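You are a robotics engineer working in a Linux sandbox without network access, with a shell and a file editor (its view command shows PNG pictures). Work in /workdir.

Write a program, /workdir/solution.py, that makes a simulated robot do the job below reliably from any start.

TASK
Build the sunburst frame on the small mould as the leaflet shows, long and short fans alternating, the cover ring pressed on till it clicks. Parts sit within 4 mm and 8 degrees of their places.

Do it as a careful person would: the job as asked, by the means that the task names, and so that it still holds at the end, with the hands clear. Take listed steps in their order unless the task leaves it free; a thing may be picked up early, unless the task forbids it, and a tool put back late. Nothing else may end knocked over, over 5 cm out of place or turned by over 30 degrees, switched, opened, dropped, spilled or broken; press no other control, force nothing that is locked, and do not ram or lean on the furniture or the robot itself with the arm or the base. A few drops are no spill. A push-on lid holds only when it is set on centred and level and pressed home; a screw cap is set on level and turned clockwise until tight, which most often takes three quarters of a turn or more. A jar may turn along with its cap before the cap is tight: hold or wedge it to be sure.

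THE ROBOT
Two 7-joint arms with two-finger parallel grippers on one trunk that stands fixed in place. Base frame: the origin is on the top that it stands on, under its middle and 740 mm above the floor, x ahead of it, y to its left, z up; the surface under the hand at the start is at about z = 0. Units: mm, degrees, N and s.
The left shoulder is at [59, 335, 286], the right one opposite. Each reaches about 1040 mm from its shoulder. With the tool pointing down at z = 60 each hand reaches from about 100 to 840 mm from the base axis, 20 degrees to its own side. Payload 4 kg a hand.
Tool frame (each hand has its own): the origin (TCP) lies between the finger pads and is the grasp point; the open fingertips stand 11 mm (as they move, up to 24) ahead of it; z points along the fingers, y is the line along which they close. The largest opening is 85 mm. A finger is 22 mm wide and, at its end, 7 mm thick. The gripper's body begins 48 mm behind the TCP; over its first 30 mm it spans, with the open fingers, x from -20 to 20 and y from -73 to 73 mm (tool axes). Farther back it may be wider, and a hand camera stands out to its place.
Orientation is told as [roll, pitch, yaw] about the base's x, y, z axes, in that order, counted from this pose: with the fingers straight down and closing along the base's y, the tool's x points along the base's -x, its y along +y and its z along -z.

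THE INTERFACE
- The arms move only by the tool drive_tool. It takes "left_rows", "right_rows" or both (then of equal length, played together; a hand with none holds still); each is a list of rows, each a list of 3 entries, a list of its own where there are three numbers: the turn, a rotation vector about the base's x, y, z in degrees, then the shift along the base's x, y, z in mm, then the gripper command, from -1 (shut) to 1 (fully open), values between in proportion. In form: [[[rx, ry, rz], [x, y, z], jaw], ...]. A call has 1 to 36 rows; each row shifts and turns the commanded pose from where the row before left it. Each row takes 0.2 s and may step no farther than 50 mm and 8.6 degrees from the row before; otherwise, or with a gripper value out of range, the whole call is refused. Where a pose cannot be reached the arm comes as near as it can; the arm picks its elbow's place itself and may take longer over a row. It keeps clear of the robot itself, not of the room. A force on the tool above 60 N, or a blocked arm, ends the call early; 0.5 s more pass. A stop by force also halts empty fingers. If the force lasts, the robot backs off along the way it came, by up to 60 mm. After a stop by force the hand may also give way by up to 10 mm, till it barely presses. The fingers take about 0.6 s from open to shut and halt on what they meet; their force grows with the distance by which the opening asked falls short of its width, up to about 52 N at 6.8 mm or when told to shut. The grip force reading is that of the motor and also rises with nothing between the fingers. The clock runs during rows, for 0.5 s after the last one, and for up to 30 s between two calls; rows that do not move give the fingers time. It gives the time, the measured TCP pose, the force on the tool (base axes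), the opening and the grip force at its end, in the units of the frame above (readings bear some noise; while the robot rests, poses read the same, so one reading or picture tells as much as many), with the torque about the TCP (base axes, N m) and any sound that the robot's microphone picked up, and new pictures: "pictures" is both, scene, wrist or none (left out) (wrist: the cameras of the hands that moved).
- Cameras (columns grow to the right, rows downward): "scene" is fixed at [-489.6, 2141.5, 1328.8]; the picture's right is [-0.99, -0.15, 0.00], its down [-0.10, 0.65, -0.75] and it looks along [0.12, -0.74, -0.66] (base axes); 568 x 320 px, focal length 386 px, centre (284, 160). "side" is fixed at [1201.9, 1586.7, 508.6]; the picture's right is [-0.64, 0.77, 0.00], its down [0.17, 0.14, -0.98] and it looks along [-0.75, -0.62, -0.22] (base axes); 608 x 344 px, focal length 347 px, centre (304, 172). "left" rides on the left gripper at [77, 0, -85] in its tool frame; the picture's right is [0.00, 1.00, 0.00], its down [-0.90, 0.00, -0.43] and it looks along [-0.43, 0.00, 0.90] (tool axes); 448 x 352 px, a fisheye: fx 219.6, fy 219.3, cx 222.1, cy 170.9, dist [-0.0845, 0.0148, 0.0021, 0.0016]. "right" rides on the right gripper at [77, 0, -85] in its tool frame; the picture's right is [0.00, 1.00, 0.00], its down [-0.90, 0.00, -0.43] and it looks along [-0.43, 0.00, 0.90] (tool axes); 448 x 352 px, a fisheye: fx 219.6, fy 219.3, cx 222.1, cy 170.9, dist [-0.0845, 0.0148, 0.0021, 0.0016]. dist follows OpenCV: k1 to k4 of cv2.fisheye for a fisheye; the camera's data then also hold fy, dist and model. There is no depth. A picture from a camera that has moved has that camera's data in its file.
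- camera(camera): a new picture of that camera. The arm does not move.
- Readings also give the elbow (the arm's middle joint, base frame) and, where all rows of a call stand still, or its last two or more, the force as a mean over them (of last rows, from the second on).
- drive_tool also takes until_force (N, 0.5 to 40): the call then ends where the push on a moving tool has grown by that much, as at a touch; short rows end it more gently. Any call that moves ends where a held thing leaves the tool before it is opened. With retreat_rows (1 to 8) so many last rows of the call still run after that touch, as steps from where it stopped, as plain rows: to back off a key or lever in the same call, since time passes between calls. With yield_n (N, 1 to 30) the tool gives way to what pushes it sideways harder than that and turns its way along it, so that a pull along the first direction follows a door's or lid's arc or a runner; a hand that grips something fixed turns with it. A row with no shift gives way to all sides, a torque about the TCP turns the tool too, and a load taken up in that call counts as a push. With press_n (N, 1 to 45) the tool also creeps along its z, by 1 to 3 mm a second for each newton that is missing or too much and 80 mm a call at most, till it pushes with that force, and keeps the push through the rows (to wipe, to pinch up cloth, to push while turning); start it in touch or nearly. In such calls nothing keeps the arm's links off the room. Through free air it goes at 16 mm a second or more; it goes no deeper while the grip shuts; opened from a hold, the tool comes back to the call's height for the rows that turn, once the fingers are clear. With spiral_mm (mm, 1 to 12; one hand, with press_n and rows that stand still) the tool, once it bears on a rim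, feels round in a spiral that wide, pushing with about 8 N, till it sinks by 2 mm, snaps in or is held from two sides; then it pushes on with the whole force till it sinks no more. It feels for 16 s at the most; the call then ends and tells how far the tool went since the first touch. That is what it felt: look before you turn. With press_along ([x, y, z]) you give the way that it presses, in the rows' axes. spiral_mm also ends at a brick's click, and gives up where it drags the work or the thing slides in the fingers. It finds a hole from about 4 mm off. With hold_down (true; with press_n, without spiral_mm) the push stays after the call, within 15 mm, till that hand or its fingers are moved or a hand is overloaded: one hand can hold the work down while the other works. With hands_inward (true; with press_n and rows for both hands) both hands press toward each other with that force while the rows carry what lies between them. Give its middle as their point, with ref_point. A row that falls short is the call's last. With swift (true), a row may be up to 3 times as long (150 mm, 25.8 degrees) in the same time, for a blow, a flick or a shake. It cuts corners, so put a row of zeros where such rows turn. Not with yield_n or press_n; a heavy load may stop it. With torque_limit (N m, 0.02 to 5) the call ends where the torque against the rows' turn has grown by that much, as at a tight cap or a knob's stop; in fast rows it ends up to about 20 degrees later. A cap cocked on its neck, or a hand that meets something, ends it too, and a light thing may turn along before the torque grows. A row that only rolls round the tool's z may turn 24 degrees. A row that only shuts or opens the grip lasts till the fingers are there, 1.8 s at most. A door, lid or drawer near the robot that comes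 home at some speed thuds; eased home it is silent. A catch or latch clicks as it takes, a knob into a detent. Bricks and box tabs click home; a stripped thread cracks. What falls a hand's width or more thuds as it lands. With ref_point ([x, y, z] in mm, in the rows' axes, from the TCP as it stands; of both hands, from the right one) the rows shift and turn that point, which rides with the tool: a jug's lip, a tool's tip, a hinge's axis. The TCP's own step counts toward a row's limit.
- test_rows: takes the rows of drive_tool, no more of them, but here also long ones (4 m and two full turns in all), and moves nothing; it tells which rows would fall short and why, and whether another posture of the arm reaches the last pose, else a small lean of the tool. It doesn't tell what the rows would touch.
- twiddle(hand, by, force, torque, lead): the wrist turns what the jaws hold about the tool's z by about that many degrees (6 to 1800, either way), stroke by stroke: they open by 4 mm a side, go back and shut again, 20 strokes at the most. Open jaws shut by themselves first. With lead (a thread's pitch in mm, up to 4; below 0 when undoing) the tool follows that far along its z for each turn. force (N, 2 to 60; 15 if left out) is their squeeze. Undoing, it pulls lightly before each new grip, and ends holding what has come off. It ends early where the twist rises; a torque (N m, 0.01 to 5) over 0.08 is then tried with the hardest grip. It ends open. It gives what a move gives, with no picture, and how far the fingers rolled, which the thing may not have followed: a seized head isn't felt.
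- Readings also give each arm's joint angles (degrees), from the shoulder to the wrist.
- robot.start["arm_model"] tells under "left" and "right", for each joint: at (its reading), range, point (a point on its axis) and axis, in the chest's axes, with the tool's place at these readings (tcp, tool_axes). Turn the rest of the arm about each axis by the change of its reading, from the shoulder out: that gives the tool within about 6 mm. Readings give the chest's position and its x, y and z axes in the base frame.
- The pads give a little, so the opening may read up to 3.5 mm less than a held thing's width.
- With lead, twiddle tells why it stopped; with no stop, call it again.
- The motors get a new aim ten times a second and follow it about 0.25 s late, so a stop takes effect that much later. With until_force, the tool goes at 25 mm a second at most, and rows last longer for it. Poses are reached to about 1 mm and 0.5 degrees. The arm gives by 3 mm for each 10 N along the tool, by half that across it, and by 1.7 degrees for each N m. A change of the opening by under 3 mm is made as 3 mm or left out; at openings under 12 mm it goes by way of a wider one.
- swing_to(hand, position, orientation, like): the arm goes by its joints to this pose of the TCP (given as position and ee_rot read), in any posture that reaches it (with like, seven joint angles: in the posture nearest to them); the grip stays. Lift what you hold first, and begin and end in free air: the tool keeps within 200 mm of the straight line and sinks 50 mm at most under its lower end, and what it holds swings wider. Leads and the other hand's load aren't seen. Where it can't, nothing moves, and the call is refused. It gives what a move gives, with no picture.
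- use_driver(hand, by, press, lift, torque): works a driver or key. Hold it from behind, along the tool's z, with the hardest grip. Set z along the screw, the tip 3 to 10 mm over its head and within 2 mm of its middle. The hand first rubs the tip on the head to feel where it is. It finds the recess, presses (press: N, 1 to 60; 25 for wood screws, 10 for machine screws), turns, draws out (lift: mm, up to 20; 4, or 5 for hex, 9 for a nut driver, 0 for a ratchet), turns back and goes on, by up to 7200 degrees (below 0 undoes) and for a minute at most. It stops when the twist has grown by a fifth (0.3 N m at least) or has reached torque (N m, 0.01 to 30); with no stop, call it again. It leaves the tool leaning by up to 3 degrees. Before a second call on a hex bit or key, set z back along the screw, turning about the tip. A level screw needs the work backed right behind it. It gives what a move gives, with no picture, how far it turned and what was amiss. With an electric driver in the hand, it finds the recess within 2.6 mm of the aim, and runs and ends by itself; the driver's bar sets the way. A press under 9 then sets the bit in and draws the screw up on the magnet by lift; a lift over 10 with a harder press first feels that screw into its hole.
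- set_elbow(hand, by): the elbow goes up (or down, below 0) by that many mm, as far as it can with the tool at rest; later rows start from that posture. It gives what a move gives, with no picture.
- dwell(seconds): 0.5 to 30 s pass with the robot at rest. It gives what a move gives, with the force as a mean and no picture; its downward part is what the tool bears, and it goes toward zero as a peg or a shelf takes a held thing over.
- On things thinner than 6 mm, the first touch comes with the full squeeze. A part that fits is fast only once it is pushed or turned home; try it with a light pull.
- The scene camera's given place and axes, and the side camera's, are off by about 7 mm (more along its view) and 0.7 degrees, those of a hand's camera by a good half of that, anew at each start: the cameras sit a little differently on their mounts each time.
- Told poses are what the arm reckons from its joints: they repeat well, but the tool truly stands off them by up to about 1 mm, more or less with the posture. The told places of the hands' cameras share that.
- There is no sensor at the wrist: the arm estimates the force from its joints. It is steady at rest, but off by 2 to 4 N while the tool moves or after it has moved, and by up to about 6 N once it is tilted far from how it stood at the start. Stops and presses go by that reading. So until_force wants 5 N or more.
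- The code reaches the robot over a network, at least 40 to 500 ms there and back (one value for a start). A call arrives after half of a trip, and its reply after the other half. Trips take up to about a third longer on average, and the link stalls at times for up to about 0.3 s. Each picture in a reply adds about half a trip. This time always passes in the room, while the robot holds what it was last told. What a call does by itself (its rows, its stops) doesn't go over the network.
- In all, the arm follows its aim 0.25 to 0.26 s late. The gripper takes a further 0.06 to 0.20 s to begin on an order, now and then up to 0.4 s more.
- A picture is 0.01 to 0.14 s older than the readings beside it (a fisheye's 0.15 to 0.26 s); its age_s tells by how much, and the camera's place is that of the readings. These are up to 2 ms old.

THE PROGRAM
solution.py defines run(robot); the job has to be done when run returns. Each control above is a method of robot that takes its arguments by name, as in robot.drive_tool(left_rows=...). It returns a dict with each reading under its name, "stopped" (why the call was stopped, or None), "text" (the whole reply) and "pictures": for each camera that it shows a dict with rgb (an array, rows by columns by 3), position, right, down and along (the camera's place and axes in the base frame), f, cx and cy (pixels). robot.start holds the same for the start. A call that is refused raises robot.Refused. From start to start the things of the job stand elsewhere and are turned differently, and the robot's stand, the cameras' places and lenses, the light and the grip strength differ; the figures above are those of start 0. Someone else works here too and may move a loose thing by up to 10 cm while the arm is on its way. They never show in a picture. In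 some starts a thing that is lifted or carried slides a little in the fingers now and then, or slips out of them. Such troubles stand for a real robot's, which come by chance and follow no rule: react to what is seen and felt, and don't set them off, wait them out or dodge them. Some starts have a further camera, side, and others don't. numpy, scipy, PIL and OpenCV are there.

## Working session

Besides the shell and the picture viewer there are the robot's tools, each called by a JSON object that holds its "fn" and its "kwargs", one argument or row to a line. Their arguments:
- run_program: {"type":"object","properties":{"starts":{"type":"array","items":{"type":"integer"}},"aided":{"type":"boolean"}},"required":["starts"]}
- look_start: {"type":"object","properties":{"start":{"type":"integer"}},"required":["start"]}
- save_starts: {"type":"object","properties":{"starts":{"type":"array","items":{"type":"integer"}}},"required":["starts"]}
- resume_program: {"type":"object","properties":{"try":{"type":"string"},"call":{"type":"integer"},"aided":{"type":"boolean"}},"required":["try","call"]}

Start 0 reads:
time: 0.0
left_position: [407.4, 212.4, 343.1]
left_ee_rot: [0.0, 0.0, 0.0]
left_ft_force: [0.0, 0.0, 0.0]
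left_ft_torque: [0.0, 0.0, 0.0]
left_opening: 85.3
left_grasp_force: 0.0
left_joint angles: [-12.2, 10.6, -37.2, 90.4, 6.4, 81.2, 154.5]
left_elbow: [130.0, 352.0, 700.2]
right_position: [449.1, -100.9, 271.6]
right_ee_rot: [0.0, 0.1, -0.1]
right_ft_force: [0.0, 0.0, 0.0]
right_ft_torque: [0.0, 0.0, 0.0]
right_opening: 85.3
right_grasp_force: 0.1
right_joint angles: [9.9, 24.4, -30.5, 85.8, 12.5, 73.3, 138.2]
right_elbow: [229.0, -307.2, 670.1]
chest position: [-0.0, 0.1, 285.6]
chest axes: [[1.0, 0.0004, 0.0], [-0.0004, 1.0, 0.0], [0.0, 0.0, 1.0]]
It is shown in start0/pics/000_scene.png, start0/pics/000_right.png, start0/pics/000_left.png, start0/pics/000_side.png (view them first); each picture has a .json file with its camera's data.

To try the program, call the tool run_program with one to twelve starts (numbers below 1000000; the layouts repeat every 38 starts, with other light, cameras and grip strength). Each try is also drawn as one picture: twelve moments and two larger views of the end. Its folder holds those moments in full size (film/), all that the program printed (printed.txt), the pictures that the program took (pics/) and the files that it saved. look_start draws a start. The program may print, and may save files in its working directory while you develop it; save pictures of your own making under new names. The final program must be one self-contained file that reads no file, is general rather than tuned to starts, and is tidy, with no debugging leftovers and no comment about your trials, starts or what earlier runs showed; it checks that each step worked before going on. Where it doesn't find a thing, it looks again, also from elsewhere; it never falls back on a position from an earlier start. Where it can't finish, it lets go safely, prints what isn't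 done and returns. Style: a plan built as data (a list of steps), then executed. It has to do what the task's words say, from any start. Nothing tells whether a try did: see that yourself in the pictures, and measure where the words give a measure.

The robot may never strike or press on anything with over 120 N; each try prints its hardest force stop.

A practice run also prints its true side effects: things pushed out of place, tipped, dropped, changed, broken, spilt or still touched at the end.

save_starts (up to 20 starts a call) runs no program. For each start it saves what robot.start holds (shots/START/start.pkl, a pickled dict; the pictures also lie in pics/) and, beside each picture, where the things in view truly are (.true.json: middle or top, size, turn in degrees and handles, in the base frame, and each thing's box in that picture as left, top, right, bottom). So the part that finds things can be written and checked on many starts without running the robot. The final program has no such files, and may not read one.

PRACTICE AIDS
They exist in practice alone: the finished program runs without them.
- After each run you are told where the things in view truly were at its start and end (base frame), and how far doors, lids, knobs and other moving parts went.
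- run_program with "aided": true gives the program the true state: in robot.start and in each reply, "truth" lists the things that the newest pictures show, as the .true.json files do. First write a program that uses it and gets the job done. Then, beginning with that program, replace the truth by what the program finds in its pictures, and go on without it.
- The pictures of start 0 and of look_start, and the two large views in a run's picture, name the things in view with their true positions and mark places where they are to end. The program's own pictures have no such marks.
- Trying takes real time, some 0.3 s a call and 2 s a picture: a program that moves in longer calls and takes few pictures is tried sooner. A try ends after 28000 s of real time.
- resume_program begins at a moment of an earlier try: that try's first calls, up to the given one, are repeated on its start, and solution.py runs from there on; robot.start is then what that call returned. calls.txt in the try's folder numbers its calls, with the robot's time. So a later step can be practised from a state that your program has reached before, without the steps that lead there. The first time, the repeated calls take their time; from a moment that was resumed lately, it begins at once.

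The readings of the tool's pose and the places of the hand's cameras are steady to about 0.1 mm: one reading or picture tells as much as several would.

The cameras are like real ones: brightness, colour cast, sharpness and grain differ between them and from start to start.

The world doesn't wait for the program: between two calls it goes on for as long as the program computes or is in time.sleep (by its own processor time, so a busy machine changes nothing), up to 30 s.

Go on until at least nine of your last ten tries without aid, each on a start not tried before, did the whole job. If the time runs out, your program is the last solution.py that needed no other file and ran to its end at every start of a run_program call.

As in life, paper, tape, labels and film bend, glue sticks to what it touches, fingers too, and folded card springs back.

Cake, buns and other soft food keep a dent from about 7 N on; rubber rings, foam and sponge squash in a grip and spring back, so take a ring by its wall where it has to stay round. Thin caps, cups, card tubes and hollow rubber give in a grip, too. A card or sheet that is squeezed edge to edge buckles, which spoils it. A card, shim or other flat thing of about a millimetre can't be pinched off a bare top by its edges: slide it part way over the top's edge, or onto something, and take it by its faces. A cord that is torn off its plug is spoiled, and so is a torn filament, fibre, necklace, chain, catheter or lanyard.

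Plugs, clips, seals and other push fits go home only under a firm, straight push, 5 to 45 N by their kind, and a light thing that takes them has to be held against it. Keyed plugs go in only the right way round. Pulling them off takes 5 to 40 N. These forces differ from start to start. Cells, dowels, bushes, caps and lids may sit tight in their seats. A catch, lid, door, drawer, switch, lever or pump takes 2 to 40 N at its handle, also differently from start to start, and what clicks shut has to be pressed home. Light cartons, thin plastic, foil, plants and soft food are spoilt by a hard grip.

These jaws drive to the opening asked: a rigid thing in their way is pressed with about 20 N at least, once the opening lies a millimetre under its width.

```bash
cd /workdir; ls -laR . | head -50; for f in start0/pics/*.json; do echo $f; cat $f; echo; done; nproc; free -g; python3 -V
```

```text
.:
total 16
drwxr-xr-x  4 agent agent 4096 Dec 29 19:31 .
drwxr-xr-x 22 root  root  4096 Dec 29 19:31 ..
drwxr-xr-x  2 agent agent 4096 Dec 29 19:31 pics
drwxr-xr-x  3 agent agent 4096 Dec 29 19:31 start0

./pics:
total 8
drwxr-xr-x 2 agent agent 4096 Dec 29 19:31 .
drwxr-xr-x 4 agent agent 4096 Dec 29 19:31 ..

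./start0:
total 12
drwxr-xr-x 3 agent agent 4096 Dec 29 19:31 .
drwxr-xr-x 4 agent agent 4096 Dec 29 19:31 ..
drwxr-xr-x 2 agent agent 4096 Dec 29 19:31 pics

./start0/pics:
total 1136
drwxr-xr-x 2 agent agent   4096 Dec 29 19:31 .
drwxr-xr-x 3 agent agent   4096 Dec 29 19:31 ..
-rw-r--r-- 1 agent agent    267 Jan  1  1970 000_left.json
-rw-r--r-- 1 agent agent 212272 Jan  1  1970 000_left.png
-rw-r--r-- 1 agent agent    268 Jan  1  1970 000_right.json
-rw-r--r-- 1 agent agent 220328 Jan  1  1970 000_right.png
-rw-r--r-- 1 agent agent    199 Jan  1  1970 000_scene.json
-rw-r--r-- 1 agent agent 349151 Jan  1  1970 000_scene.png
-rw-r--r-- 1 agent agent    196 Jan  1  1970 000_side.json
-rw-r--r-- 1 agent agent 352110 Jan  1  1970 000_side.png
start0/pics/000_left.json
{"position": [330.9, 212.7, 427.5], "right": [-0.0009, 1.0, 0.0001], "down": [0.9025, 0.0007, 0.4308], "along": [0.4308, 0.0004, -0.9025], "f": 219.6, "cx": 222.1, "cy": 170.9, "fy": 219.3, "dist": [-0.0845, 0.0148, 0.0021, 0.0016], "model": "fisheye", "age_s": 0.22}
start0/pics/000_right.json
{"position": [372.9, -100.2, 356.3], "right": [0.001, 1.0, 0.0009], "down": [0.9031, -0.0013, 0.4294], "along": [0.4294, 0.0004, -0.9031], "f": 219.6, "cx": 222.1, "cy": 170.9, "fy": 219.3, "dist": [-0.0845, 0.0148, 0.0021, 0.0016], "model": "fisheye", "age_s": 0.202}
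start0/pics/000_scene.json
{"position": [-489.6, 2141.5, 1328.8], "right": [-0.9882, -0.1529, 0.0], "down": [-0.1005, 0.6494, -0.7537], "along": [0.1152, -0.7449, -0.6572], "f": 385.7, "cx": 284.0, "cy": 160.0, "age_s": 0.062}
start0/pics/000_side.json
{"position": [1201.9, 1586.7, 508.6], "right": [-0.6399, 0.7684, 0.0], "down": [0.1685, 0.1403, -0.9757], "along": [-0.7498, -0.6244, -0.2192], "f": 346.8, "cx": 304.0, "cy": 172.0, "age_s": 0.06}
2
               total        used        free      shared  buff/cache   available
Mem:               3           0           3           0           0           3
Swap:              0           0           0
Python 3.13.15
```

View /workdir/start0/pics/000_scene.png

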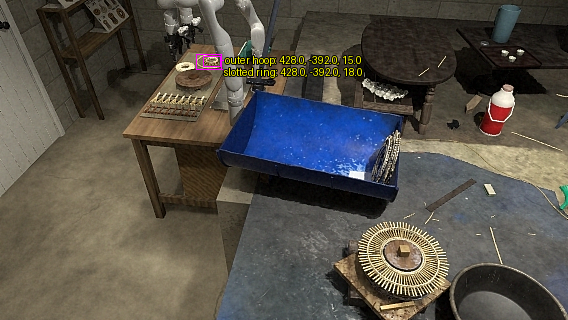

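View /workdir/start0/pics/000_right.png

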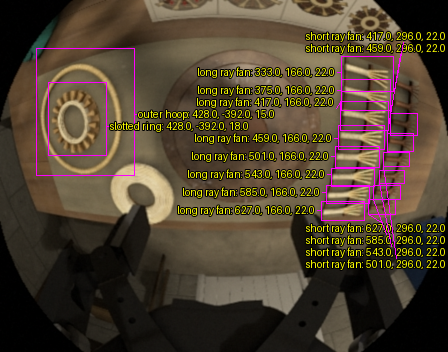

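View /workdir/start0/pics/000_left.png

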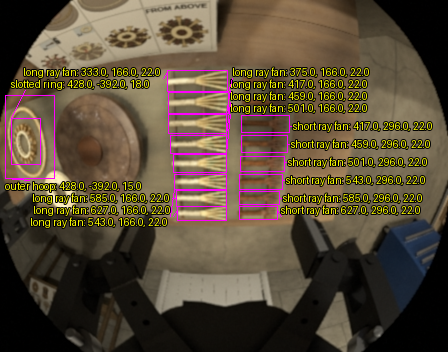

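View /workdir/start0/pics/000_side.png

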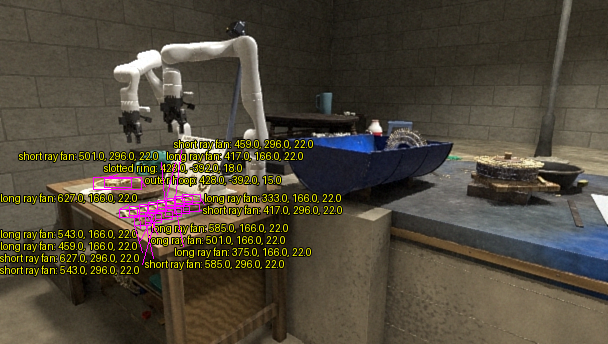

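{"fn": "save_starts", "kwargs": {
  "starts": [0,1,2,3,4,5,6,7,8,9,10,11,12,13,14,15,16,17,18,19]
}}

```text
shots/0: start.pkl, pics/000_scene.true.json, pics/000_right.true.json, pics/000_left.true.json, pics/000_side.true.json
shots/1: start.pkl, pics/000_scene.true.json, pics/000_right.true.json, pics/000_left.true.json, pics/000_side.true.json
shots/2: start.pkl, pics/000_scene.true.json, pics/000_right.true.json, pics/000_left.true.json, pics/000_side.true.json
shots/3: start.pkl, pics/000_scene.true.json, pics/000_right.true.json, pics/000_left.true.json, pics/000_side.true.json
shots/4: start.pkl, pics/000_scene.true.json, pics/000_right.true.json, pics/000_left.true.json, pics/000_side.true.json
shots/5: start.pkl, pics/000_scene.true.json, pics/000_right.true.json, pics/000_left.true.json, pics/000_side.true.json
shots/6: start.pkl, pics/000_scene.true.json, pics/000_right.true.json, pics/000_left.true.json, pics/000_side.true.json
shots/7: start.pkl, pics/000_scene.true.json, pics/000_right.true.json, pics/000_left.true.json, pics/000_side.true.json
shots/8: start.pkl, pics/000_scene.true.json, pics/000_right.true.json, pics/000_left.true.json, pics/000_side.true.json
shots/9: start.pkl, pics/000_scene.true.json, pics/000_right.true.json, pics/000_left.true.json, pics/000_side.true.json
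shots/10: start.pkl, pics/000_scene.true.json, pics/000_right.true.json, pics/000_left.true.json, pics/000_side.true.json
shots/11: start.pkl, pics/000_scene.true.json, pics/000_right.true.json, pics/000_left.true.json, pics/000_side.true.json
shots/12: start.pkl, pics/000_scene.true.json, pics/000_right.true.json, pics/000_left.true.json, pics/000_side.true.json
shots/13: start.pkl, pics/000_scene.true.json, pics/000_right.true.json, pics/000_left.true.json, pics/000_side.true.json
shots/14: start.pkl, pics/000_scene.true.json, pics/000_right.true.json, pics/000_left.true.json, pics/000_side.true.json
shots/15: start.pkl, pics/000_scene.true.json, pics/000_right.true.json, pics/000_left.true.json, pics/000_side.true.json
shots/16: start.pkl, pics/000_scene.true.json, pics/000_right.true.json, pics/000_left.true.json, pics/000_side.true.json
shots/17: start.pkl, pics/000_scene.true.json, pics/000_right.true.json, pics/000_left.true.json, pics/000_side.true.json
shots/18: start.pkl, pics/000_scene.true.json, pics/000_right.true.json, pics/000_left.true.json, pics/000_side.true.json
shots/19: start.pkl, pics/000_scene.true.json, pics/000_right.true.json, pics/000_left.true.json, pics/000_side.true.json
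```

```bash
cd /workdir; ls -R shots/0; cat shots/0/pics/000_right.true.json; echo; python3 -c "
import pickle
s=pickle.load(open('shots/0/start.pkl','rb'))
for k,v in s.items():
    if k=='pictures':
        for c,p in v.items(): print(c,{a:(b.shape if a=='rgb' else b) for a,b in p.items()})
    else: print(k,repr(v))
"
```

```text
shots/0:
pics
start.pkl

shots/0/pics:
000_left.json
000_left.png
000_left.true.json
000_right.json
000_right.png
000_right.true.json
000_scene.json
000_scene.png
000_scene.true.json
000_side.json
000_side.png
000_side.true.json
{"time_s": 0.0, "things": [{"name": "outer hoop", "centre": [428.0, -392.0, 15.0], "size": [233.0, 233.0, 12.0], "yaw": 90.0, "tilt": 0, "foot_top_z": [9.0, 21.0], "box": [36, 48, 134, 175]}, {"name": "slotted ring", "centre": [428.0, -392.0, 18.0], "size": [128.0, 128.0, 18.0], "yaw": 90.0, "tilt": 0, "foot_top_z": [9.0, 27.0], "box": [48, 82, 106, 155]}, {"name": "long ray fan", "centre": [627.0, 166.0, 22.0], "size": [111.0, 38.0, 12.0], "yaw": 90.0, "tilt": 0, "foot_top_z": [16.0, 28.0], "box": [321, 201, 364, 220]}, {"name": "long ray fan", "centre": [585.0, 166.0, 22.0], "size": [111.0, 38.0, 12.0], "yaw": 90.0, "tilt": 0, "foot_top_z": [16.0, 28.0], "box": [326, 185, 369, 203]}, {"name": "long ray fan", "centre": [543.0, 166.0, 22.0], "size": [111.0, 38.0, 12.0], "yaw": 90.0, "tilt": 0, "foot_top_z": [16.0, 28.0], "box": [331, 168, 374, 186]}, {"name": "long ray fan", "centre": [501.0, 166.0, 22.0], "size": [111.0, 38.0, 12.0], "yaw": 90.0, "tilt": 0, "foot_top_z": [16.0, 28.0], "box": [335, 146, 379, 167]}, {"name": "long ray fan", "centre": [459.0, 166.0, 22.0], "size": [111.0, 38.0, 12.0], "yaw": 90.0, "tilt": 0, "foot_top_z": [16.0, 28.0], "box": [338, 125, 384, 149]}, {"name": "long ray fan", "centre": [417.0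, 166.0, 22.0], "size": [111.0, 38.0, 12.0], "yaw": 90.0, "tilt": 0, "foot_top_z": [16.0, 28.0], "box": [340, 101, 388, 130]}, {"name": "long ray fan", "centre": [375.0, 166.0, 22.0], "size": [111.0, 38.0, 12.0], "yaw": 90.0, "tilt": 0, "foot_top_z": [16.0, 28.0], "box": [341, 79, 390, 110]}, {"name": "long ray fan", "centre": [333.0, 166.0, 22.0], "size": [111.0, 38.0, 12.0], "yaw": 90.0, "tilt": 0, "foot_top_z": [16.0, 28.0], "box": [341, 56, 393, 91]}, {"name": "short ray fan", "centre": [627.0, 296.0, 22.0], "size": [91.0, 34.0, 12.0], "yaw": 90.0, "tilt": 0, "foot_top_z": [16.0, 28.0], "box": [368, 199, 395, 214]}, {"name": "short ray fan", "centre": [585.0, 296.0, 22.0], "size": [91.0, 34.0, 12.0], "yaw": 90.0, "tilt": 0, "foot_top_z": [16.0, 28.0], "box": [373, 185, 400, 199]}, {"name": "short ray fan", "centre": [543.0, 296.0, 22.0], "size": [91.0, 34.0, 12.0], "yaw": 90.0, "tilt": 0, "foot_top_z": [16.0, 28.0], "box": [379, 170, 404, 183]}, {"name": "short ray fan", "centre": [501.0, 296.0, 22.0], "size": [91.0, 34.0, 12.0], "yaw": 90.0, "tilt": 0, "foot_top_z": [16.0, 28.0], "box": [383, 152, 409, 166]}, {"name": "short ray fan", "centre": [459.0, 296.0, 22.0], "size": [91.0, 34.0, 12.0], "yaw": 90.0, "tilt": 0, "foot_top_z": [16.0, 28.0], "box": [387, 133, 413, 151]}, {"name": "short ray fan", "centre": [417.0, 296.0, 22.0], "size": [91.0, 34.0, 12.0], "yaw": 90.0, "tilt": 0, "foot_top_z": [16.0, 28.0], "box": [390, 113, 417, 135]}]}
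stopped None
text 'time: 0.0\nleft_position: [407.4, 212.4, 343.1]\nleft_ee_rot: [0.0, 0.0, 0.0]\nleft_ft_force: [0.0, 0.0, 0.0]\nleft_ft_torque: [0.0, 0.0, 0.0]\nleft_opening: 85.3\nleft_grasp_force: 0.0\nleft_joint angles: [-12.2, 10.6, -37.2, 90.4, 6.4, 81.2, 154.5]\nleft_elbow: [130.0, 352.0, 700.2]\nright_position: [449.1, -100.9, 271.6]\nright_ee_rot: [0.0, 0.1, -0.1]\nright_ft_force: [0.0, 0.0, 0.0]\nright_ft_torque: [0.0, 0.0, 0.0]\nright_opening: 85.3\nright_grasp_force: 0.1\nright_joint angles: [9.9, 24.4, -30.5, 85.8, 12.5, 73.3, 138.2]\nright_elbow: [229.0, -307.2, 670.1]\nchest position: [-0.0, 0.1, 285.6]\nchest axes: [[1.0, 0.0004, 0.0], [-0.0004, 1.0, 0.0], [0.0, 0.0, 1.0]]'
time 0.0
left_position [407.4, 212.4, 343.1]
left_ee_rot [0.0, 0.0, 0.0]
left_ft_force [0.0, 0.0, 0.0]
left_ft_torque [0.0, 0.0, 0.0]
left_opening 85.3
left_grasp_force 0.0
left_joint angles [-12.2, 10.6, -37.2, 90.4, 6.4, 81.2, 154.5]
left_elbow [130.0, 352.0, 700.2]
right_position [449.1, -100.9, 271.6]
right_ee_rot [0.0, 0.1, -0.1]
right_ft_force [0.0, 0.0, 0.0]
right_ft_torque [0.0, 0.0, 0.0]
right_opening 85.3
right_grasp_force 0.1
right_joint angles [9.9, 24.4, -30.5, 85.8, 12.5, 73.3, 138.2]
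right_elbow [229.0, -307.2, 670.1]
chest position [-0.0, 0.1, 285.6]
chest axes [[1.0, 0.0004, 0.0], [-0.0004, 1.0, 0.0], [0.0, 0.0, 1.0]]
scene {'position': array([-489.6, 2141.5, 1328.8]), 'right': array([-0.9882, -0.1529,  0.    ]), 'down': array([-0.1005,  0.6494, -0.7537]), 'along': array([ 0.1152, -0.7449, -0.6572]), 'f': 385.7, 'cx': 284.0, 'cy': 160.0, 'age_s': 0.062, 'rgb': (320, 568, 3)}
right {'position': array([ 372.9, -100.2,  356.3]), 'right': array([1.e-03, 1.e+00, 9.e-04]), 'down': array([ 0.9031, -0.0013,  0.4294]), 'along': array([ 4.294e-01,  4.000e-04, -9.031e-01]), 'f': 219.6, 'cx': 222.1, 'cy': 170.9, 'fy': 219.3, 'dist': array([-0.0845,  0.0148,  0.0021,  0.0016]), 'model': 'fisheye', 'age_s': 0.202, 'rgb': (352, 448, 3)}
left {'position': array([330.9, 212.7, 427.5]), 'right': array([-9.e-04,  1.e+00,  1.e-04]), 'down': array([9.025e-01, 7.000e-04, 4.308e-01]), 'along': array([ 4.308e-01,  4.000e-04, -9.025e-01]), 'f': 219.6, 'cx': 222.1, 'cy': 170.9, 'fy': 219.3, 'dist': array([-0.0845,  0.0148,  0.0021,  0.0016]), 'model': 'fisheye', 'age_s': 0.22, 'rgb': (352, 448, 3)}
side {'position': array([1201.9, 1586.7,  508.6]), 'right': array([-0.6399,  0.7684,  0.    ]), 'down': array([ 0.1685,  0.1403, -0.9757]), 'along': array([-0.7498, -0.6244, -0.2192]), 'f': 346.8, 'cx': 304.0, 'cy': 172.0, 'age_s': 0.06, 'rgb': (344, 608, 3)}
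arm_model {'left': {'at': [-12.24, 10.55, -37.22, 90.43, 6.43, 81.22, 154.51], 'range': [[-175.0, 175.0], [-126.0, 126.0], [-175.0, 175.0], [2.0, 145.0], [-175.0, 175.0], [-117.0, 117.0], [-175.0, 175.0]], 'point': [[60.0, 330.0, -128.3], [58.9, 335.3, 0.0], [95.2, 349.7, 206.9], [130.2, 352.1, 414.4], [313.4, 257.6, 383.2], [407.9, 212.4, 367.0], [407.7, 212.3, 199.5]], 'axis': [[0.0, 0.0, -1.0], [-0.2121, 0.9773, 0.0], [0.1789, 0.0388, 0.9831], [0.4123, 0.9043, -0.1108], [0.8919, -0.4255, -0.1531], [0.4305, 0.9026, -0.0001], [-0.0005, 0.0001, -1.0]], 'slides': [False, False, False, False, False, False, False], 'tcp': [407.6, 212.3, 57.5], 'tool_axes': [[-1.0, 0.0001, 0.0005], [0.0001, 1.0, 0.0001], [-0.0005, 0.0001, -1.0]]}, 'right': {'at': [9.87, 24.36, -30.48, 85.79, 12.49, 73.35, 138.17], 'range': [[-175.0, 175.0], [-126.0, 126.0], [-175.0, 175.0], [2.0, 145.0], [-175.0, 175.0], [-117.0, 117.0], [-175.0, 175.0]], 'point': [[60.0, -330.0, -128.3], [60.9, -335.3, 0.0], [147.5, -326.7, 191.7], [229.2, -306.9, 384.7], [374.2, -169.1, 326.0], [449.8, -101.4, 295.6], [449.3, -101.1, 128.1]], 'axis': [[0.0, 0.0, 1.0], [-0.1715, 0.9852, 0.0], [-0.4064, -0.0707, -0.911], [-0.603, 0.7698, 0.2092], [-0.7144, -0.6378, 0.2877], [-0.6655, 0.7464, 0.0021], [0.0023, -0.0008, 1.0]], 'slides': [False, False, False, False, False, False, False], 'tcp': [449.0, -101.0, -13.9], 'tool_axes': [[-1.0, 0.0019, 0.0023], [0.0019, 1.0, 0.0008], [-0.0023, 0.0008, -1.0]]}}
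```

{"fn": "save_starts", "kwargs": {
  "starts": [20,21,22,23,24,25,26,27,28,29,30,31,32,33,34,35,36,37]
}}

```text
shots/20: start.pkl, pics/000_scene.true.json, pics/000_right.true.json, pics/000_left.true.json, pics/000_side.true.json
shots/21: start.pkl, pics/000_scene.true.json, pics/000_right.true.json, pics/000_left.true.json, pics/000_side.true.json
shots/22: start.pkl, pics/000_scene.true.json, pics/000_right.true.json, pics/000_left.true.json, pics/000_side.true.json
shots/23: start.pkl, pics/000_scene.true.json, pics/000_right.true.json, pics/000_left.true.json, pics/000_side.true.json
shots/24: start.pkl, pics/000_scene.true.json, pics/000_right.true.json, pics/000_left.true.json, pics/000_side.true.json
shots/25: start.pkl, pics/000_scene.true.json, pics/000_right.true.json, pics/000_left.true.json, pics/000_side.true.json
shots/26: start.pkl, pics/000_scene.true.json, pics/000_right.true.json, pics/000_left.true.json, pics/000_side.true.json
shots/27: start.pkl, pics/000_scene.true.json, pics/000_right.true.json, pics/000_left.true.json, pics/000_side.true.json
shots/28: start.pkl, pics/000_scene.true.json, pics/000_right.true.json, pics/000_left.true.json, pics/000_side.true.json
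shots/29: start.pkl, pics/000_scene.true.json, pics/000_right.true.json, pics/000_left.true.json, pics/000_side.true.json
shots/30: start.pkl, pics/000_scene.true.json, pics/000_right.true.json, pics/000_left.true.json, pics/000_side.true.json
shots/31: start.pkl, pics/000_scene.true.json, pics/000_right.true.json, pics/000_left.true.json, pics/000_side.true.json
shots/32: start.pkl, pics/000_scene.true.json, pics/000_right.true.json, pics/000_left.true.json, pics/000_side.true.json
shots/33: start.pkl, pics/000_scene.true.json, pics/000_right.true.json, pics/000_left.true.json, pics/000_side.true.json
shots/34: start.pkl, pics/000_scene.true.json, pics/000_right.true.json, pics/000_left.true.json, pics/000_side.true.json
shots/35: start.pkl, pics/000_scene.true.json, pics/000_right.true.json, pics/000_left.true.json, pics/000_side.true.json
shots/36: start.pkl, pics/000_scene.true.json, pics/000_right.true.json, pics/000_left.true.json, pics/000_side.true.json
shots/37: start.pkl, pics/000_scene.true.json, pics/000_right.true.json, pics/000_left.true.json, pics/000_side.true.json
```

```bash
cd /workdir; mkdir -p v; cat > up.py <<'E'
import sys,cv2,numpy as np
# up.py out scale cols files...
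out=sys.argv[1]; s=float(sys.argv[2]); cols=int(sys.argv[3])
ims=[cv2.resize(cv2.imread(f),None,fx=s,fy=s,interpolation=cv2.INTER_CUBIC) for f in sys.argv[4:]]
h=max(i.shape[0] for i in ims); w=max(i.shape[1] for i in ims)
rows=(len(ims)+cols-1)//cols
o=np.zeros((h*rows,w*cols,3),np.uint8)
for k,i in enumerate(ims):
    o[(k//cols)*h:(k//cols)*h+i.shape[0],(k%cols)*w:(k%cols)*w+i.shape[1]]=i
cv2.imwrite(out,o)
E
python3 up.py v/a.png 2.2 2 shots/0/pics/000_right.png shots/0/pics/000_left.png
python3 - <<'E'
import json,pickle,glob
for s in range(38):
    th={}
    for f in glob.glob(f'/workdir/shots/{s}/pics/*.true.json'):
        for t in json.load(open(f))['things']:
            th[(t['name'],tuple(t['centre']))]=t
    st=pickle.load(open(f'/workdir/shots/{s}/start.pkl','rb'))
    print(s,list(st['pictures']),st['left_position'],st['right_position'],st['left_ee_rot'],st['right_ee_rot'])
    names=sorted(set(k[0] for k in th))
    for n in names:
        L=sorted([t for k,t in th.items() if k[0]==n],key=lambda t:t['centre'])
        print('    ',n,len(L),L[0]['centre'],L[-1]['centre'] if len(L)>1 else '',L[0]['size'],sorted(set(t['yaw'] for t in L)))
E
```

```text
0 ['scene', 'right', 'left', 'side'] [407.4, 212.4, 343.1] [449.1, -100.9, 271.6] [0.0, 0.0, 0.0] [0.0, 0.1, -0.1]
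     long ray fan 8 [333.0, 166.0, 22.0] [627.0, 166.0, 22.0] [111.0, 38.0, 12.0] [90.0]
     outer hoop 1 [428.0, -392.0, 15.0]  [233.0, 233.0, 12.0] [90.0]
     short ray fan 6 [417.0, 296.0, 22.0] [627.0, 296.0, 22.0] [91.0, 34.0, 12.0] [90.0]
     slotted ring 1 [428.0, -392.0, 18.0]  [128.0, 128.0, 18.0] [90.0]
1 ['scene', 'right', 'left', 'side'] [510.7, 428.7, 270.8] [373.4, -44.6, 288.5] [0.1, 0.0, 0.1] [0.0, 0.0, 0.0]
     long ray fan 8 [433.0, 215.0, 22.0] [727.0, 215.0, 22.0] [111.0, 38.0, 12.0] [90.0]
     outer hoop 1 [528.0, -342.0, 15.0]  [233.0, 233.0, 12.0] [90.0]
     short ray fan 6 [517.0, 345.0, 22.0] [727.0, 346.0, 22.0] [91.0, 34.0, 12.0] [90.0]
     slotted ring 1 [528.0, -342.0, 18.0]  [128.0, 128.0, 18.0] [90.0]
2 ['scene', 'right', 'left', 'side'] [429.4, 333.5, 311.6] [363.6, -96.2, 358.0] [0.0, -0.1, 0.0] [0.0, 0.0, 0.0]
     long ray fan 8 [433.0, 215.0, 22.0] [727.0, 215.0, 22.0] [111.0, 38.0, 12.0] [90.0]
     outer hoop 1 [528.0, -342.0, 15.0]  [233.0, 233.0, 12.0] [90.0]
     short ray fan 6 [517.0, 345.0, 22.0] [727.0, 346.0, 22.0] [91.0, 34.0, 12.0] [90.0]
     slotted ring 1 [528.0, -342.0, 18.0]  [128.0, 128.0, 18.0] [90.0]
3 ['scene', 'right', 'left', 'side'] [436.6, 399.4, 300.3] [456.1, -58.4, 271.9] [0.0, -0.1, 0.0] [0.0, -0.1, 0.1]
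     long ray fan 8 [433.0, 266.0, 22.0] [727.0, 266.0, 22.0] [111.0, 38.0, 12.0] [90.0]
     outer hoop 1 [528.0, -292.0, 15.0]  [233.0, 233.0, 12.0] [90.0]
     short ray fan 6 [517.0, 396.0, 22.0] [727.0, 396.0, 22.0] [91.0, 34.0, 12.0] [90.0]
     slotted ring 1 [528.0, -292.0, 18.0]  [128.0, 128.0, 18.0] [90.0]
4 ['scene', 'right', 'left', 'side'] [454.0, 299.6, 315.8] [445.7, -113.2, 271.4] [0.0, -0.2, 0.1] [0.1, 0.0, 0.2]
     long ray fan 8 [433.0, 216.0, 22.0] [727.0, 216.0, 22.0] [111.0, 38.0, 12.0] [90.0]
     outer hoop 1 [528.0, -342.0, 15.0]  [233.0, 233.0, 12.0] [90.0]
     short ray fan 6 [517.0, 346.0, 22.0] [727.0, 346.0, 22.0] [91.0, 34.0, 12.0] [90.0]
     slotted ring 1 [528.0, -342.0, 18.0]  [128.0, 128.0, 18.0] [90.0]
5 ['scene', 'right', 'left', 'side'] [412.2, 354.3, 364.6] [373.7, -43.2, 343.3] [0.0, -0.1, 0.0] [0.0, 0.0, 0.0]
     long ray fan 8 [433.0, 215.0, 22.0] [727.0, 215.0, 22.0] [111.0, 38.0, 12.0] [90.0]
     outer hoop 1 [528.0, -342.0, 15.0]  [233.0, 233.0, 12.0] [90.0]
     short ray fan 6 [517.0, 345.0, 22.0] [727.0, 346.0, 22.0] [91.0, 34.0, 12.0] [90.0]
     slotted ring 1 [528.0, -342.0, 18.0]  [128.0, 128.0, 18.0] [90.0]
6 ['scene', 'right', 'left', 'side'] [396.0, 233.9, 345.5] [457.0, -51.6, 277.9] [0.0, -0.1, 0.0] [0.0, 0.0, 0.0]
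     long ray fan 8 [433.0, 215.0, 22.0] [727.0, 215.0, 22.0] [111.0, 38.0, 12.0] [90.0]
     outer hoop 1 [528.0, -342.0, 15.0]  [233.0, 233.0, 12.0] [90.0]
     short ray fan 6 [517.0, 345.0, 22.0] [727.0, 346.0, 22.0] [91.0, 34.0, 12.0] [90.0]
     slotted ring 1 [528.0, -342.0, 18.0]  [128.0, 128.0, 18.0] [90.0]
7 ['scene', 'right', 'left', 'side'] [493.7, 386.5, 334.3] [450.4, -93.9, 277.8] [0.0, -0.1, 0.0] [0.0, 0.0, 0.0]
     long ray fan 8 [433.0, 216.0, 22.0] [727.0, 216.0, 22.0] [111.0, 38.0, 12.0] [90.0]
     outer hoop 1 [528.0, -342.0, 15.0]  [233.0, 233.0, 12.0] [90.0]
     short ray fan 6 [517.0, 346.0, 22.0] [727.0, 346.0, 22.0] [91.0, 34.0, 12.0] [90.0]
     slotted ring 1 [528.0, -342.0, 18.0]  [128.0, 128.0, 18.0] [90.0]
8 ['scene', 'right', 'left', 'side'] [441.2, 317.6, 312.1] [454.7, -63.6, 377.1] [0.2, -0.3, -0.2] [0.0, 0.0, 0.1]
     long ray fan 8 [433.0, 216.0, 22.0] [727.0, 216.0, 22.0] [111.0, 38.0, 12.0] [90.0]
     outer hoop 1 [528.0, -342.0, 15.0]  [233.0, 233.0, 12.0] [90.0]
     short ray fan 6 [517.0, 346.0, 22.0] [727.0, 346.0, 22.0] [91.0, 34.0, 12.0] [90.0]
     slotted ring 1 [528.0, -342.0, 18.0]  [128.0, 128.0, 18.0] [90.0]
9 ['scene', 'right', 'left', 'side'] [433.9, 327.3, 366.5] [450.8, -89.1, 276.8] [0.0, -0.1, 0.1] [0.0, 0.0, 0.1]
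     long ray fan 8 [433.0, 216.0, 22.0] [727.0, 216.0, 22.0] [111.0, 38.0, 12.0] [90.0]
     outer hoop 1 [528.0, -342.0, 15.0]  [233.0, 233.0, 12.0] [90.0]
     short ray fan 6 [517.0, 346.0, 22.0] [727.0, 346.0, 22.0] [91.0, 34.0, 12.0] [90.0]
     slotted ring 1 [528.0, -342.0, 18.0]  [128.0, 128.0, 18.0] [90.0]
10 ['scene', 'right', 'left', 'side'] [511.7, 440.8, 330.7] [454.8, -66.0, 279.2] [0.0, 0.0, 0.0] [0.0, 0.0, 0.0]
     long ray fan 8 [383.0, 215.0, 22.0] [677.0, 215.0, 22.0] [111.0, 38.0, 12.0] [90.0]
     outer hoop 1 [478.0, -342.0, 15.0]  [233.0, 233.0, 12.0] [90.0]
     short ray fan 6 [467.0, 345.0, 22.0] [677.0, 345.0, 22.0] [91.0, 34.0, 12.0] [90.0]
     slotted ring 1 [478.0, -342.0, 18.0]  [128.0, 128.0, 18.0] [90.0]
11 ['scene', 'right', 'left', 'side'] [364.8, 280.2, 346.9] [447.2, -107.0, 318.8] [-0.1, -0.1, 0.1] [0.0, -0.1, 0.1]
     long ray fan 8 [433.0, 216.0, 22.0] [727.0, 216.0, 22.0] [111.0, 38.0, 12.0] [90.0]
     outer hoop 1 [528.0, -342.0, 15.0]  [233.0, 233.0, 12.0] [90.0]
     short ray fan 6 [517.0, 346.0, 22.0] [727.0, 346.0, 22.0] [91.0, 34.0, 12.0] [90.0]
     slotted ring 1 [528.0, -342.0, 18.0]  [128.0, 128.0, 18.0] [90.0]
12 ['scene', 'right', 'left', 'side'] [416.4, 435.1, 359.2] [376.0, -1.9, 361.2] [0.0, 0.0, 0.0] [0.0, 0.0, 0.0]
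     long ray fan 8 [433.0, 265.0, 22.0] [727.0, 265.0, 22.0] [111.0, 38.0, 12.0] [90.0]
     outer hoop 1 [528.0, -292.0, 15.0]  [233.0, 233.0, 12.0] [90.0]
     short ray fan 6 [517.0, 395.0, 22.0] [727.0, 396.0, 22.0] [91.0, 34.0, 12.0] [90.0]
     slotted ring 1 [528.0, -292.0, 18.0]  [128.0, 128.0, 18.0] [90.0]
13 ['scene', 'right', 'left', 'side'] [396.3, 233.0, 308.6] [450.2, -93.8, 300.1] [0.0, 0.0, 0.0] [0.0, 0.0, 0.1]
     long ray fan 8 [433.0, 216.0, 22.0] [727.0, 216.0, 22.0] [111.0, 38.0, 12.0] [90.0]
     outer hoop 1 [528.0, -342.0, 15.0]  [233.0, 233.0, 12.0] [90.0]
     short ray fan 6 [517.0, 346.0, 22.0] [727.0, 346.0, 22.0] [91.0, 34.0, 12.0] [90.0]
     slotted ring 1 [528.0, -342.0, 18.0]  [128.0, 128.0, 18.0] [90.0]
14 ['scene', 'right', 'left', 'side'] [488.2, 377.1, 291.7] [449.7, -96.3, 288.0] [0.0, 0.0, 0.0] [0.0, 0.0, 0.0]
     long ray fan 8 [433.0, 216.0, 22.0] [727.0, 216.0, 22.0] [111.0, 38.0, 12.0] [90.0]
     outer hoop 1 [528.0, -342.0, 15.0]  [233.0, 233.0, 12.0] [90.0]
     short ray fan 6 [517.0, 346.0, 22.0] [727.0, 346.0, 22.0] [91.0, 34.0, 12.0] [90.0]
     slotted ring 1 [528.0, -342.0, 18.0]  [128.0, 128.0, 18.0] [90.0]
15 ['scene', 'right', 'left', 'side'] [541.8, 393.3, 268.7] [452.1, -82.2, 331.4] [0.0, 0.0, 0.0] [0.1, 0.0, 0.0]
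     long ray fan 8 [433.0, 215.0, 22.0] [727.0, 215.0, 22.0] [111.0, 38.0, 12.0] [90.0]
     outer hoop 1 [528.0, -342.0, 15.0]  [233.0, 233.0, 12.0] [90.0]
     short ray fan 6 [517.0, 345.0, 22.0] [727.0, 346.0, 22.0] [91.0, 34.0, 12.0] [90.0]
     slotted ring 1 [528.0, -342.0, 18.0]  [128.0, 128.0, 18.0] [90.0]
16 ['scene', 'right', 'left', 'side'] [516.2, 359.6, 329.4] [374.1, -41.2, 311.3] [0.0, 0.1, -0.1] [0.0, 0.0, 0.0]
     long ray fan 8 [433.0, 215.0, 22.0] [727.0, 215.0, 22.0] [111.0, 38.0, 12.0] [90.0]
     outer hoop 1 [528.0, -342.0, 15.0]  [233.0, 233.0, 12.0] [90.0]
     short ray fan 6 [517.0, 345.0, 22.0] [727.0, 346.0, 22.0] [91.0, 34.0, 12.0] [90.0]
     slotted ring 1 [528.0, -342.0, 18.0]  [128.0, 128.0, 18.0] [90.0]
17 ['scene', 'right', 'left', 'side'] [349.0, 299.4, 367.5] [449.3, -97.1, 303.1] [0.0, 0.0, 0.1] [0.0, 0.0, 0.1]
     long ray fan 8 [433.0, 216.0, 22.0] [727.0, 216.0, 22.0] [111.0, 38.0, 12.0] [90.0]
     outer hoop 1 [528.0, -342.0, 15.0]  [233.0, 233.0, 12.0] [90.0]
     short ray fan 6 [517.0, 346.0, 22.0] [727.0, 346.0, 22.0] [91.0, 34.0, 12.0] [90.0]
     slotted ring 1 [528.0, -342.0, 18.0]  [128.0, 128.0, 18.0] [90.0]
18 ['scene', 'right', 'left', 'side'] [345.5, 304.1, 352.0] [370.6, -64.1, 377.8] [0.0, -0.1, 0.1] [0.0, 0.0, 0.3]
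     long ray fan 8 [433.0, 216.0, 22.0] [727.0, 216.0, 22.0] [111.0, 38.0, 12.0] [90.0]
     outer hoop 1 [528.0, -342.0, 15.0]  [233.0, 233.0, 12.0] [90.0]
     short ray fan 6 [517.0, 346.0, 22.0] [727.0, 346.0, 22.0] [91.0, 34.0, 12.0] [90.0]
     slotted ring 1 [528.0, -342.0, 18.0]  [128.0, 128.0, 18.0] [90.0]
19 ['scene', 'right', 'left', 'side'] [455.9, 296.8, 282.3] [451.0, -89.0, 273.7] [0.0, -0.1, 0.1] [0.0, 0.0, 0.1]
     long ray fan 8 [383.0, 166.0, 22.0] [677.0, 166.0, 22.0] [111.0, 38.0, 12.0] [90.0]
     outer hoop 1 [478.0, -392.0, 15.0]  [233.0, 233.0, 12.0] [90.0]
     short ray fan 6 [467.0, 296.0, 22.0] [677.0, 296.0, 22.0] [91.0, 34.0, 12.0] [90.0]
     slotted ring 1 [478.0, -392.0, 18.0]  [128.0, 128.0, 18.0] [90.0]
20 ['scene', 'right', 'left', 'side'] [319.2, 715.5, 276.2] [374.3, -44.6, 356.7] [-0.1, 0.1, 0.0] [-0.1, 0.0, -0.1]
     long ray fan 8 [433.0, 215.0, 22.0] [727.0, 215.0, 22.0] [111.0, 38.0, 12.0] [90.0]
     outer hoop 1 [528.0, -342.0, 15.0]  [233.0, 233.0, 12.0] [90.0]
     short ray fan 6 [517.0, 345.0, 22.0] [727.0, 346.0, 22.0] [91.0, 34.0, 12.0] [90.0]
     slotted ring 1 [528.0, -342.0, 18.0]  [128.0, 128.0, 18.0] [90.0]
21 ['scene', 'right', 'left', 'side'] [394.3, 237.3, 356.9] [372.2, -53.5, 347.3] [0.0, 0.0, 0.1] [0.1, 0.1, 0.0]
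     long ray fan 8 [433.0, 216.0, 22.0] [727.0, 216.0, 22.0] [111.0, 38.0, 12.0] [90.0]
     outer hoop 1 [528.0, -342.0, 15.0]  [233.0, 233.0, 12.0] [90.0]
     short ray fan 6 [517.0, 346.0, 22.0] [727.0, 346.0, 22.0] [91.0, 34.0, 12.0] [90.0]
     slotted ring 1 [528.0, -342.0, 18.0]  [128.0, 128.0, 18.0] [90.0]
22 ['scene', 'right', 'left', 'side'] [431.5, 331.3, 298.4] [452.5, -81.4, 337.3] [0.0, -0.1, 0.1] [0.0, 0.0, 0.0]
     long ray fan 8 [383.0, 215.0, 22.0] [677.0, 215.0, 22.0] [111.0, 38.0, 12.0] [90.0]
     outer hoop 1 [478.0, -342.0, 15.0]  [233.0, 233.0, 12.0] [90.0]
     short ray fan 6 [467.0, 345.0, 22.0] [677.0, 346.0, 22.0] [91.0, 34.0, 12.0] [90.0]
     slotted ring 1 [478.0, -342.0, 18.0]  [128.0, 128.0, 18.0] [90.0]
23 ['scene', 'right', 'left', 'side'] [518.6, 352.4, 295.1] [457.1, -52.0, 371.1] [0.0, 0.0, 0.0] [0.1, -0.1, -0.1]
     long ray fan 8 [433.0, 215.0, 22.0] [727.0, 215.0, 22.0] [111.0, 38.0, 12.0] [90.0]
     outer hoop 1 [528.0, -342.0, 15.0]  [233.0, 233.0, 12.0] [90.0]
     short ray fan 6 [517.0, 345.0, 22.0] [727.0, 346.0, 22.0] [91.0, 34.0, 12.0] [90.0]
     slotted ring 1 [528.0, -342.0, 18.0]  [128.0, 128.0, 18.0] [90.0]
24 ['scene', 'right', 'left', 'side'] [461.2, 287.9, 347.5] [373.9, -43.2, 349.0] [0.1, -0.1, 0.1] [0.0, 0.0, 0.0]
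     long ray fan 8 [433.0, 215.0, 22.0] [727.0, 215.0, 22.0] [111.0, 38.0, 12.0] [90.0]
     outer hoop 1 [528.0, -342.0, 15.0]  [233.0, 233.0, 12.0] [90.0]
     short ray fan 6 [517.0, 345.0, 22.0] [727.0, 346.0, 22.0] [91.0, 34.0, 12.0] [90.0]
     slotted ring 1 [528.0, -342.0, 18.0]  [128.0, 128.0, 18.0] [90.0]
25 ['scene', 'right', 'left', 'side'] [200.3, 639.7, 321.4] [376.1, -13.4, 286.2] [0.1, -0.1, 0.0] [0.0, 0.0, 0.0]
     long ray fan 8 [433.0, 316.0, 22.0] [727.0, 316.0, 22.0] [111.0, 38.0, 12.0] [90.0]
     outer hoop 1 [528.0, -242.0, 15.0]  [233.0, 233.0, 12.0] [90.0]
     short ray fan 6 [517.0, 446.0, 22.0] [727.0, 446.0, 22.0] [91.0, 34.0, 12.0] [90.0]
     slotted ring 1 [528.0, -242.0, 18.0]  [128.0, 128.0, 18.0] [90.0]
26 ['scene', 'right', 'left', 'side'] [323.3, 192.4, 376.8] [445.6, -112.9, 274.2] [0.0, 0.0, 0.2] [0.0, 0.0, 0.1]
     long ray fan 8 [433.0, 216.0, 22.0] [727.0, 216.0, 22.0] [111.0, 38.0, 12.0] [90.0]
     outer hoop 1 [528.0, -342.0, 15.0]  [233.0, 233.0, 12.0] [90.0]
     short ray fan 6 [517.0, 346.0, 22.0] [727.0, 346.0, 22.0] [91.0, 34.0, 12.0] [90.0]
     slotted ring 1 [528.0, -342.0, 18.0]  [128.0, 128.0, 18.0] [90.0]
27 ['scene', 'right', 'left', 'side'] [394.0, 237.9, 289.3] [371.7, -57.7, 361.4] [0.0, -0.1, 0.1] [0.0, -0.1, 0.0]
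     long ray fan 8 [433.0, 216.0, 22.0] [727.0, 216.0, 22.0] [111.0, 38.0, 12.0] [90.0]
     outer hoop 1 [528.0, -342.0, 15.0]  [233.0, 233.0, 12.0] [90.0]
     short ray fan 6 [517.0, 346.0, 22.0] [727.0, 346.0, 22.0] [91.0, 34.0, 12.0] [90.0]
     slotted ring 1 [528.0, -342.0, 18.0]  [128.0, 128.0, 18.0] [90.0]
28 ['scene', 'right', 'left', 'side'] [460.8, 425.7, 332.1] [455.6, -61.6, 272.5] [0.0, -0.1, 0.0] [0.0, 0.0, 0.0]
     long ray fan 8 [225.0, 105.0, 22.0] [432.0, 313.0, 22.0] [111.0, 38.0, 12.0] [135.0]
     outer hoop 1 [686.0, -222.0, 15.0]  [233.0, 233.0, 12.0] [135.0]
     short ray fan 6 [192.0, 256.0, 22.0] [340.0, 405.0, 22.0] [91.0, 34.0, 12.0] [135.0]
     slotted ring 1 [686.0, -222.0, 18.0]  [128.0, 128.0, 18.0] [135.0]
29 ['scene', 'right', 'left', 'side'] [452.5, 299.4, 316.0] [455.5, -65.9, 277.2] [0.2, -0.1, 0.0] [0.0, -0.1, -0.1]
     long ray fan 8 [433.0, 215.0, 22.0] [727.0, 215.0, 22.0] [111.0, 38.0, 12.0] [90.0]
     outer hoop 1 [528.0, -342.0, 15.0]  [233.0, 233.0, 12.0] [90.0]
     short ray fan 6 [517.0, 345.0, 22.0] [727.0, 346.0, 22.0] [91.0, 34.0, 12.0] [90.0]
     slotted ring 1 [528.0, -342.0, 18.0]  [128.0, 128.0, 18.0] [90.0]
30 ['scene', 'right', 'left', 'side'] [480.9, 409.6, 347.6] [448.0, -102.3, 317.8] [0.0, 0.0, 0.0] [0.0, 0.0, 0.1]
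     long ray fan 8 [383.0, 216.0, 22.0] [677.0, 216.0, 22.0] [111.0, 38.0, 12.0] [90.0]
     outer hoop 1 [478.0, -342.0, 15.0]  [233.0, 233.0, 12.0] [90.0]
     short ray fan 6 [467.0, 346.0, 22.0] [677.0, 346.0, 22.0] [91.0, 34.0, 12.0] [90.0]
     slotted ring 1 [478.0, -342.0, 18.0]  [128.0, 128.0, 18.0] [90.0]
31 ['scene', 'right', 'left', 'side'] [535.8, 444.8, 274.2] [455.0, -60.4, 280.6] [0.0, 0.0, 0.0] [0.0, 0.0, 0.1]
     long ray fan 8 [383.0, 215.0, 22.0] [677.0, 215.0, 22.0] [111.0, 38.0, 12.0] [90.0]
     outer hoop 1 [478.0, -342.0, 15.0]  [233.0, 233.0, 12.0] [90.0]
     short ray fan 6 [467.0, 345.0, 22.0] [677.0, 345.0, 22.0] [91.0, 34.0, 12.0] [90.0]
     slotted ring 1 [478.0, -342.0, 18.0]  [128.0, 128.0, 18.0] [90.0]
32 ['scene', 'right', 'left', 'side'] [362.6, 282.6, 352.3] [372.9, -50.6, 362.4] [0.0, 0.0, 0.0] [0.0, -0.1, -0.1]
     long ray fan 8 [433.0, 215.0, 22.0] [727.0, 215.0, 22.0] [111.0, 38.0, 12.0] [90.0]
     outer hoop 1 [528.0, -342.0, 15.0]  [233.0, 233.0, 12.0] [90.0]
     short ray fan 6 [517.0, 345.0, 22.0] [727.0, 346.0, 22.0] [91.0, 34.0, 12.0] [90.0]
     slotted ring 1 [528.0, -342.0, 18.0]  [128.0, 128.0, 18.0] [90.0]
33 ['scene', 'right', 'left', 'side'] [443.9, 314.3, 353.9] [371.4, -56.9, 339.0] [0.0, -0.1, 0.1] [0.1, 0.1, 0.0]
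     long ray fan 8 [333.0, 166.0, 22.0] [627.0, 166.0, 22.0] [111.0, 38.0, 12.0] [90.0]
     outer hoop 1 [428.0, -392.0, 15.0]  [233.0, 233.0, 12.0] [90.0]
     short ray fan 6 [417.0, 296.0, 22.0] [627.0, 296.0, 22.0] [91.0, 34.0, 12.0] [90.0]
     slotted ring 1 [428.0, -392.0, 18.0]  [128.0, 128.0, 18.0] [90.0]
34 ['scene', 'right', 'left', 'side'] [378.3, 261.1, 329.1] [452.3, -79.7, 343.4] [-0.1, 0.1, 0.0] [0.0, 0.0, 0.1]
     long ray fan 8 [433.0, 215.0, 22.0] [727.0, 215.0, 22.0] [111.0, 38.0, 12.0] [90.0]
     outer hoop 1 [528.0, -342.0, 15.0]  [233.0, 233.0, 12.0] [90.0]
     short ray fan 6 [517.0, 345.0, 22.0] [727.0, 346.0, 22.0] [91.0, 34.0, 12.0] [90.0]
     slotted ring 1 [528.0, -342.0, 18.0]  [128.0, 128.0, 18.0] [90.0]
35 ['scene', 'right', 'left', 'side'] [436.3, 429.3, 378.0] [374.1, -38.0, 314.6] [0.0, -0.1, 0.1] [0.1, 0.0, 0.0]
     long ray fan 8 [433.0, 316.0, 22.0] [727.0, 316.0, 22.0] [111.0, 38.0, 12.0] [90.0]
     outer hoop 1 [528.0, -242.0, 15.0]  [233.0, 233.0, 12.0] [90.0]
     short ray fan 6 [517.0, 446.0, 22.0] [727.0, 446.0, 22.0] [91.0, 34.0, 12.0] [90.0]
     slotted ring 1 [528.0, -242.0, 18.0]  [128.0, 128.0, 18.0] [90.0]
36 ['scene', 'right', 'left', 'side'] [459.0, 290.3, 351.7] [374.3, -39.1, 375.3] [0.1, -0.1, 0.0] [0.0, 0.0, 0.1]
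     long ray fan 8 [433.0, 216.0, 22.0] [727.0, 216.0, 22.0] [111.0, 38.0, 12.0] [90.0]
     outer hoop 1 [528.0, -342.0, 15.0]  [233.0, 233.0, 12.0] [90.0]
     short ray fan 6 [517.0, 346.0, 22.0] [727.0, 346.0, 22.0] [91.0, 34.0, 12.0] [90.0]
     slotted ring 1 [528.0, -342.0, 18.0]  [128.0, 128.0, 18.0] [90.0]
37 ['scene', 'right', 'left', 'side'] [441.3, 316.1, 375.7] [374.9, -31.6, 305.2] [-0.1, 0.1, 0.0] [0.0, 0.0, -0.1]
     long ray fan 8 [433.0, 216.0, 22.0] [727.0, 216.0, 22.0] [111.0, 38.0, 12.0] [90.0]
     outer hoop 1 [528.0, -342.0, 15.0]  [233.0, 233.0, 12.0] [90.0]
     short ray fan 6 [517.0, 346.0, 22.0] [727.0, 346.0, 22.0] [91.0, 34.0, 12.0] [90.0]
     slotted ring 1 [528.0, -342.0, 18.0]  [128.0, 128.0, 18.0] [90.0]
```

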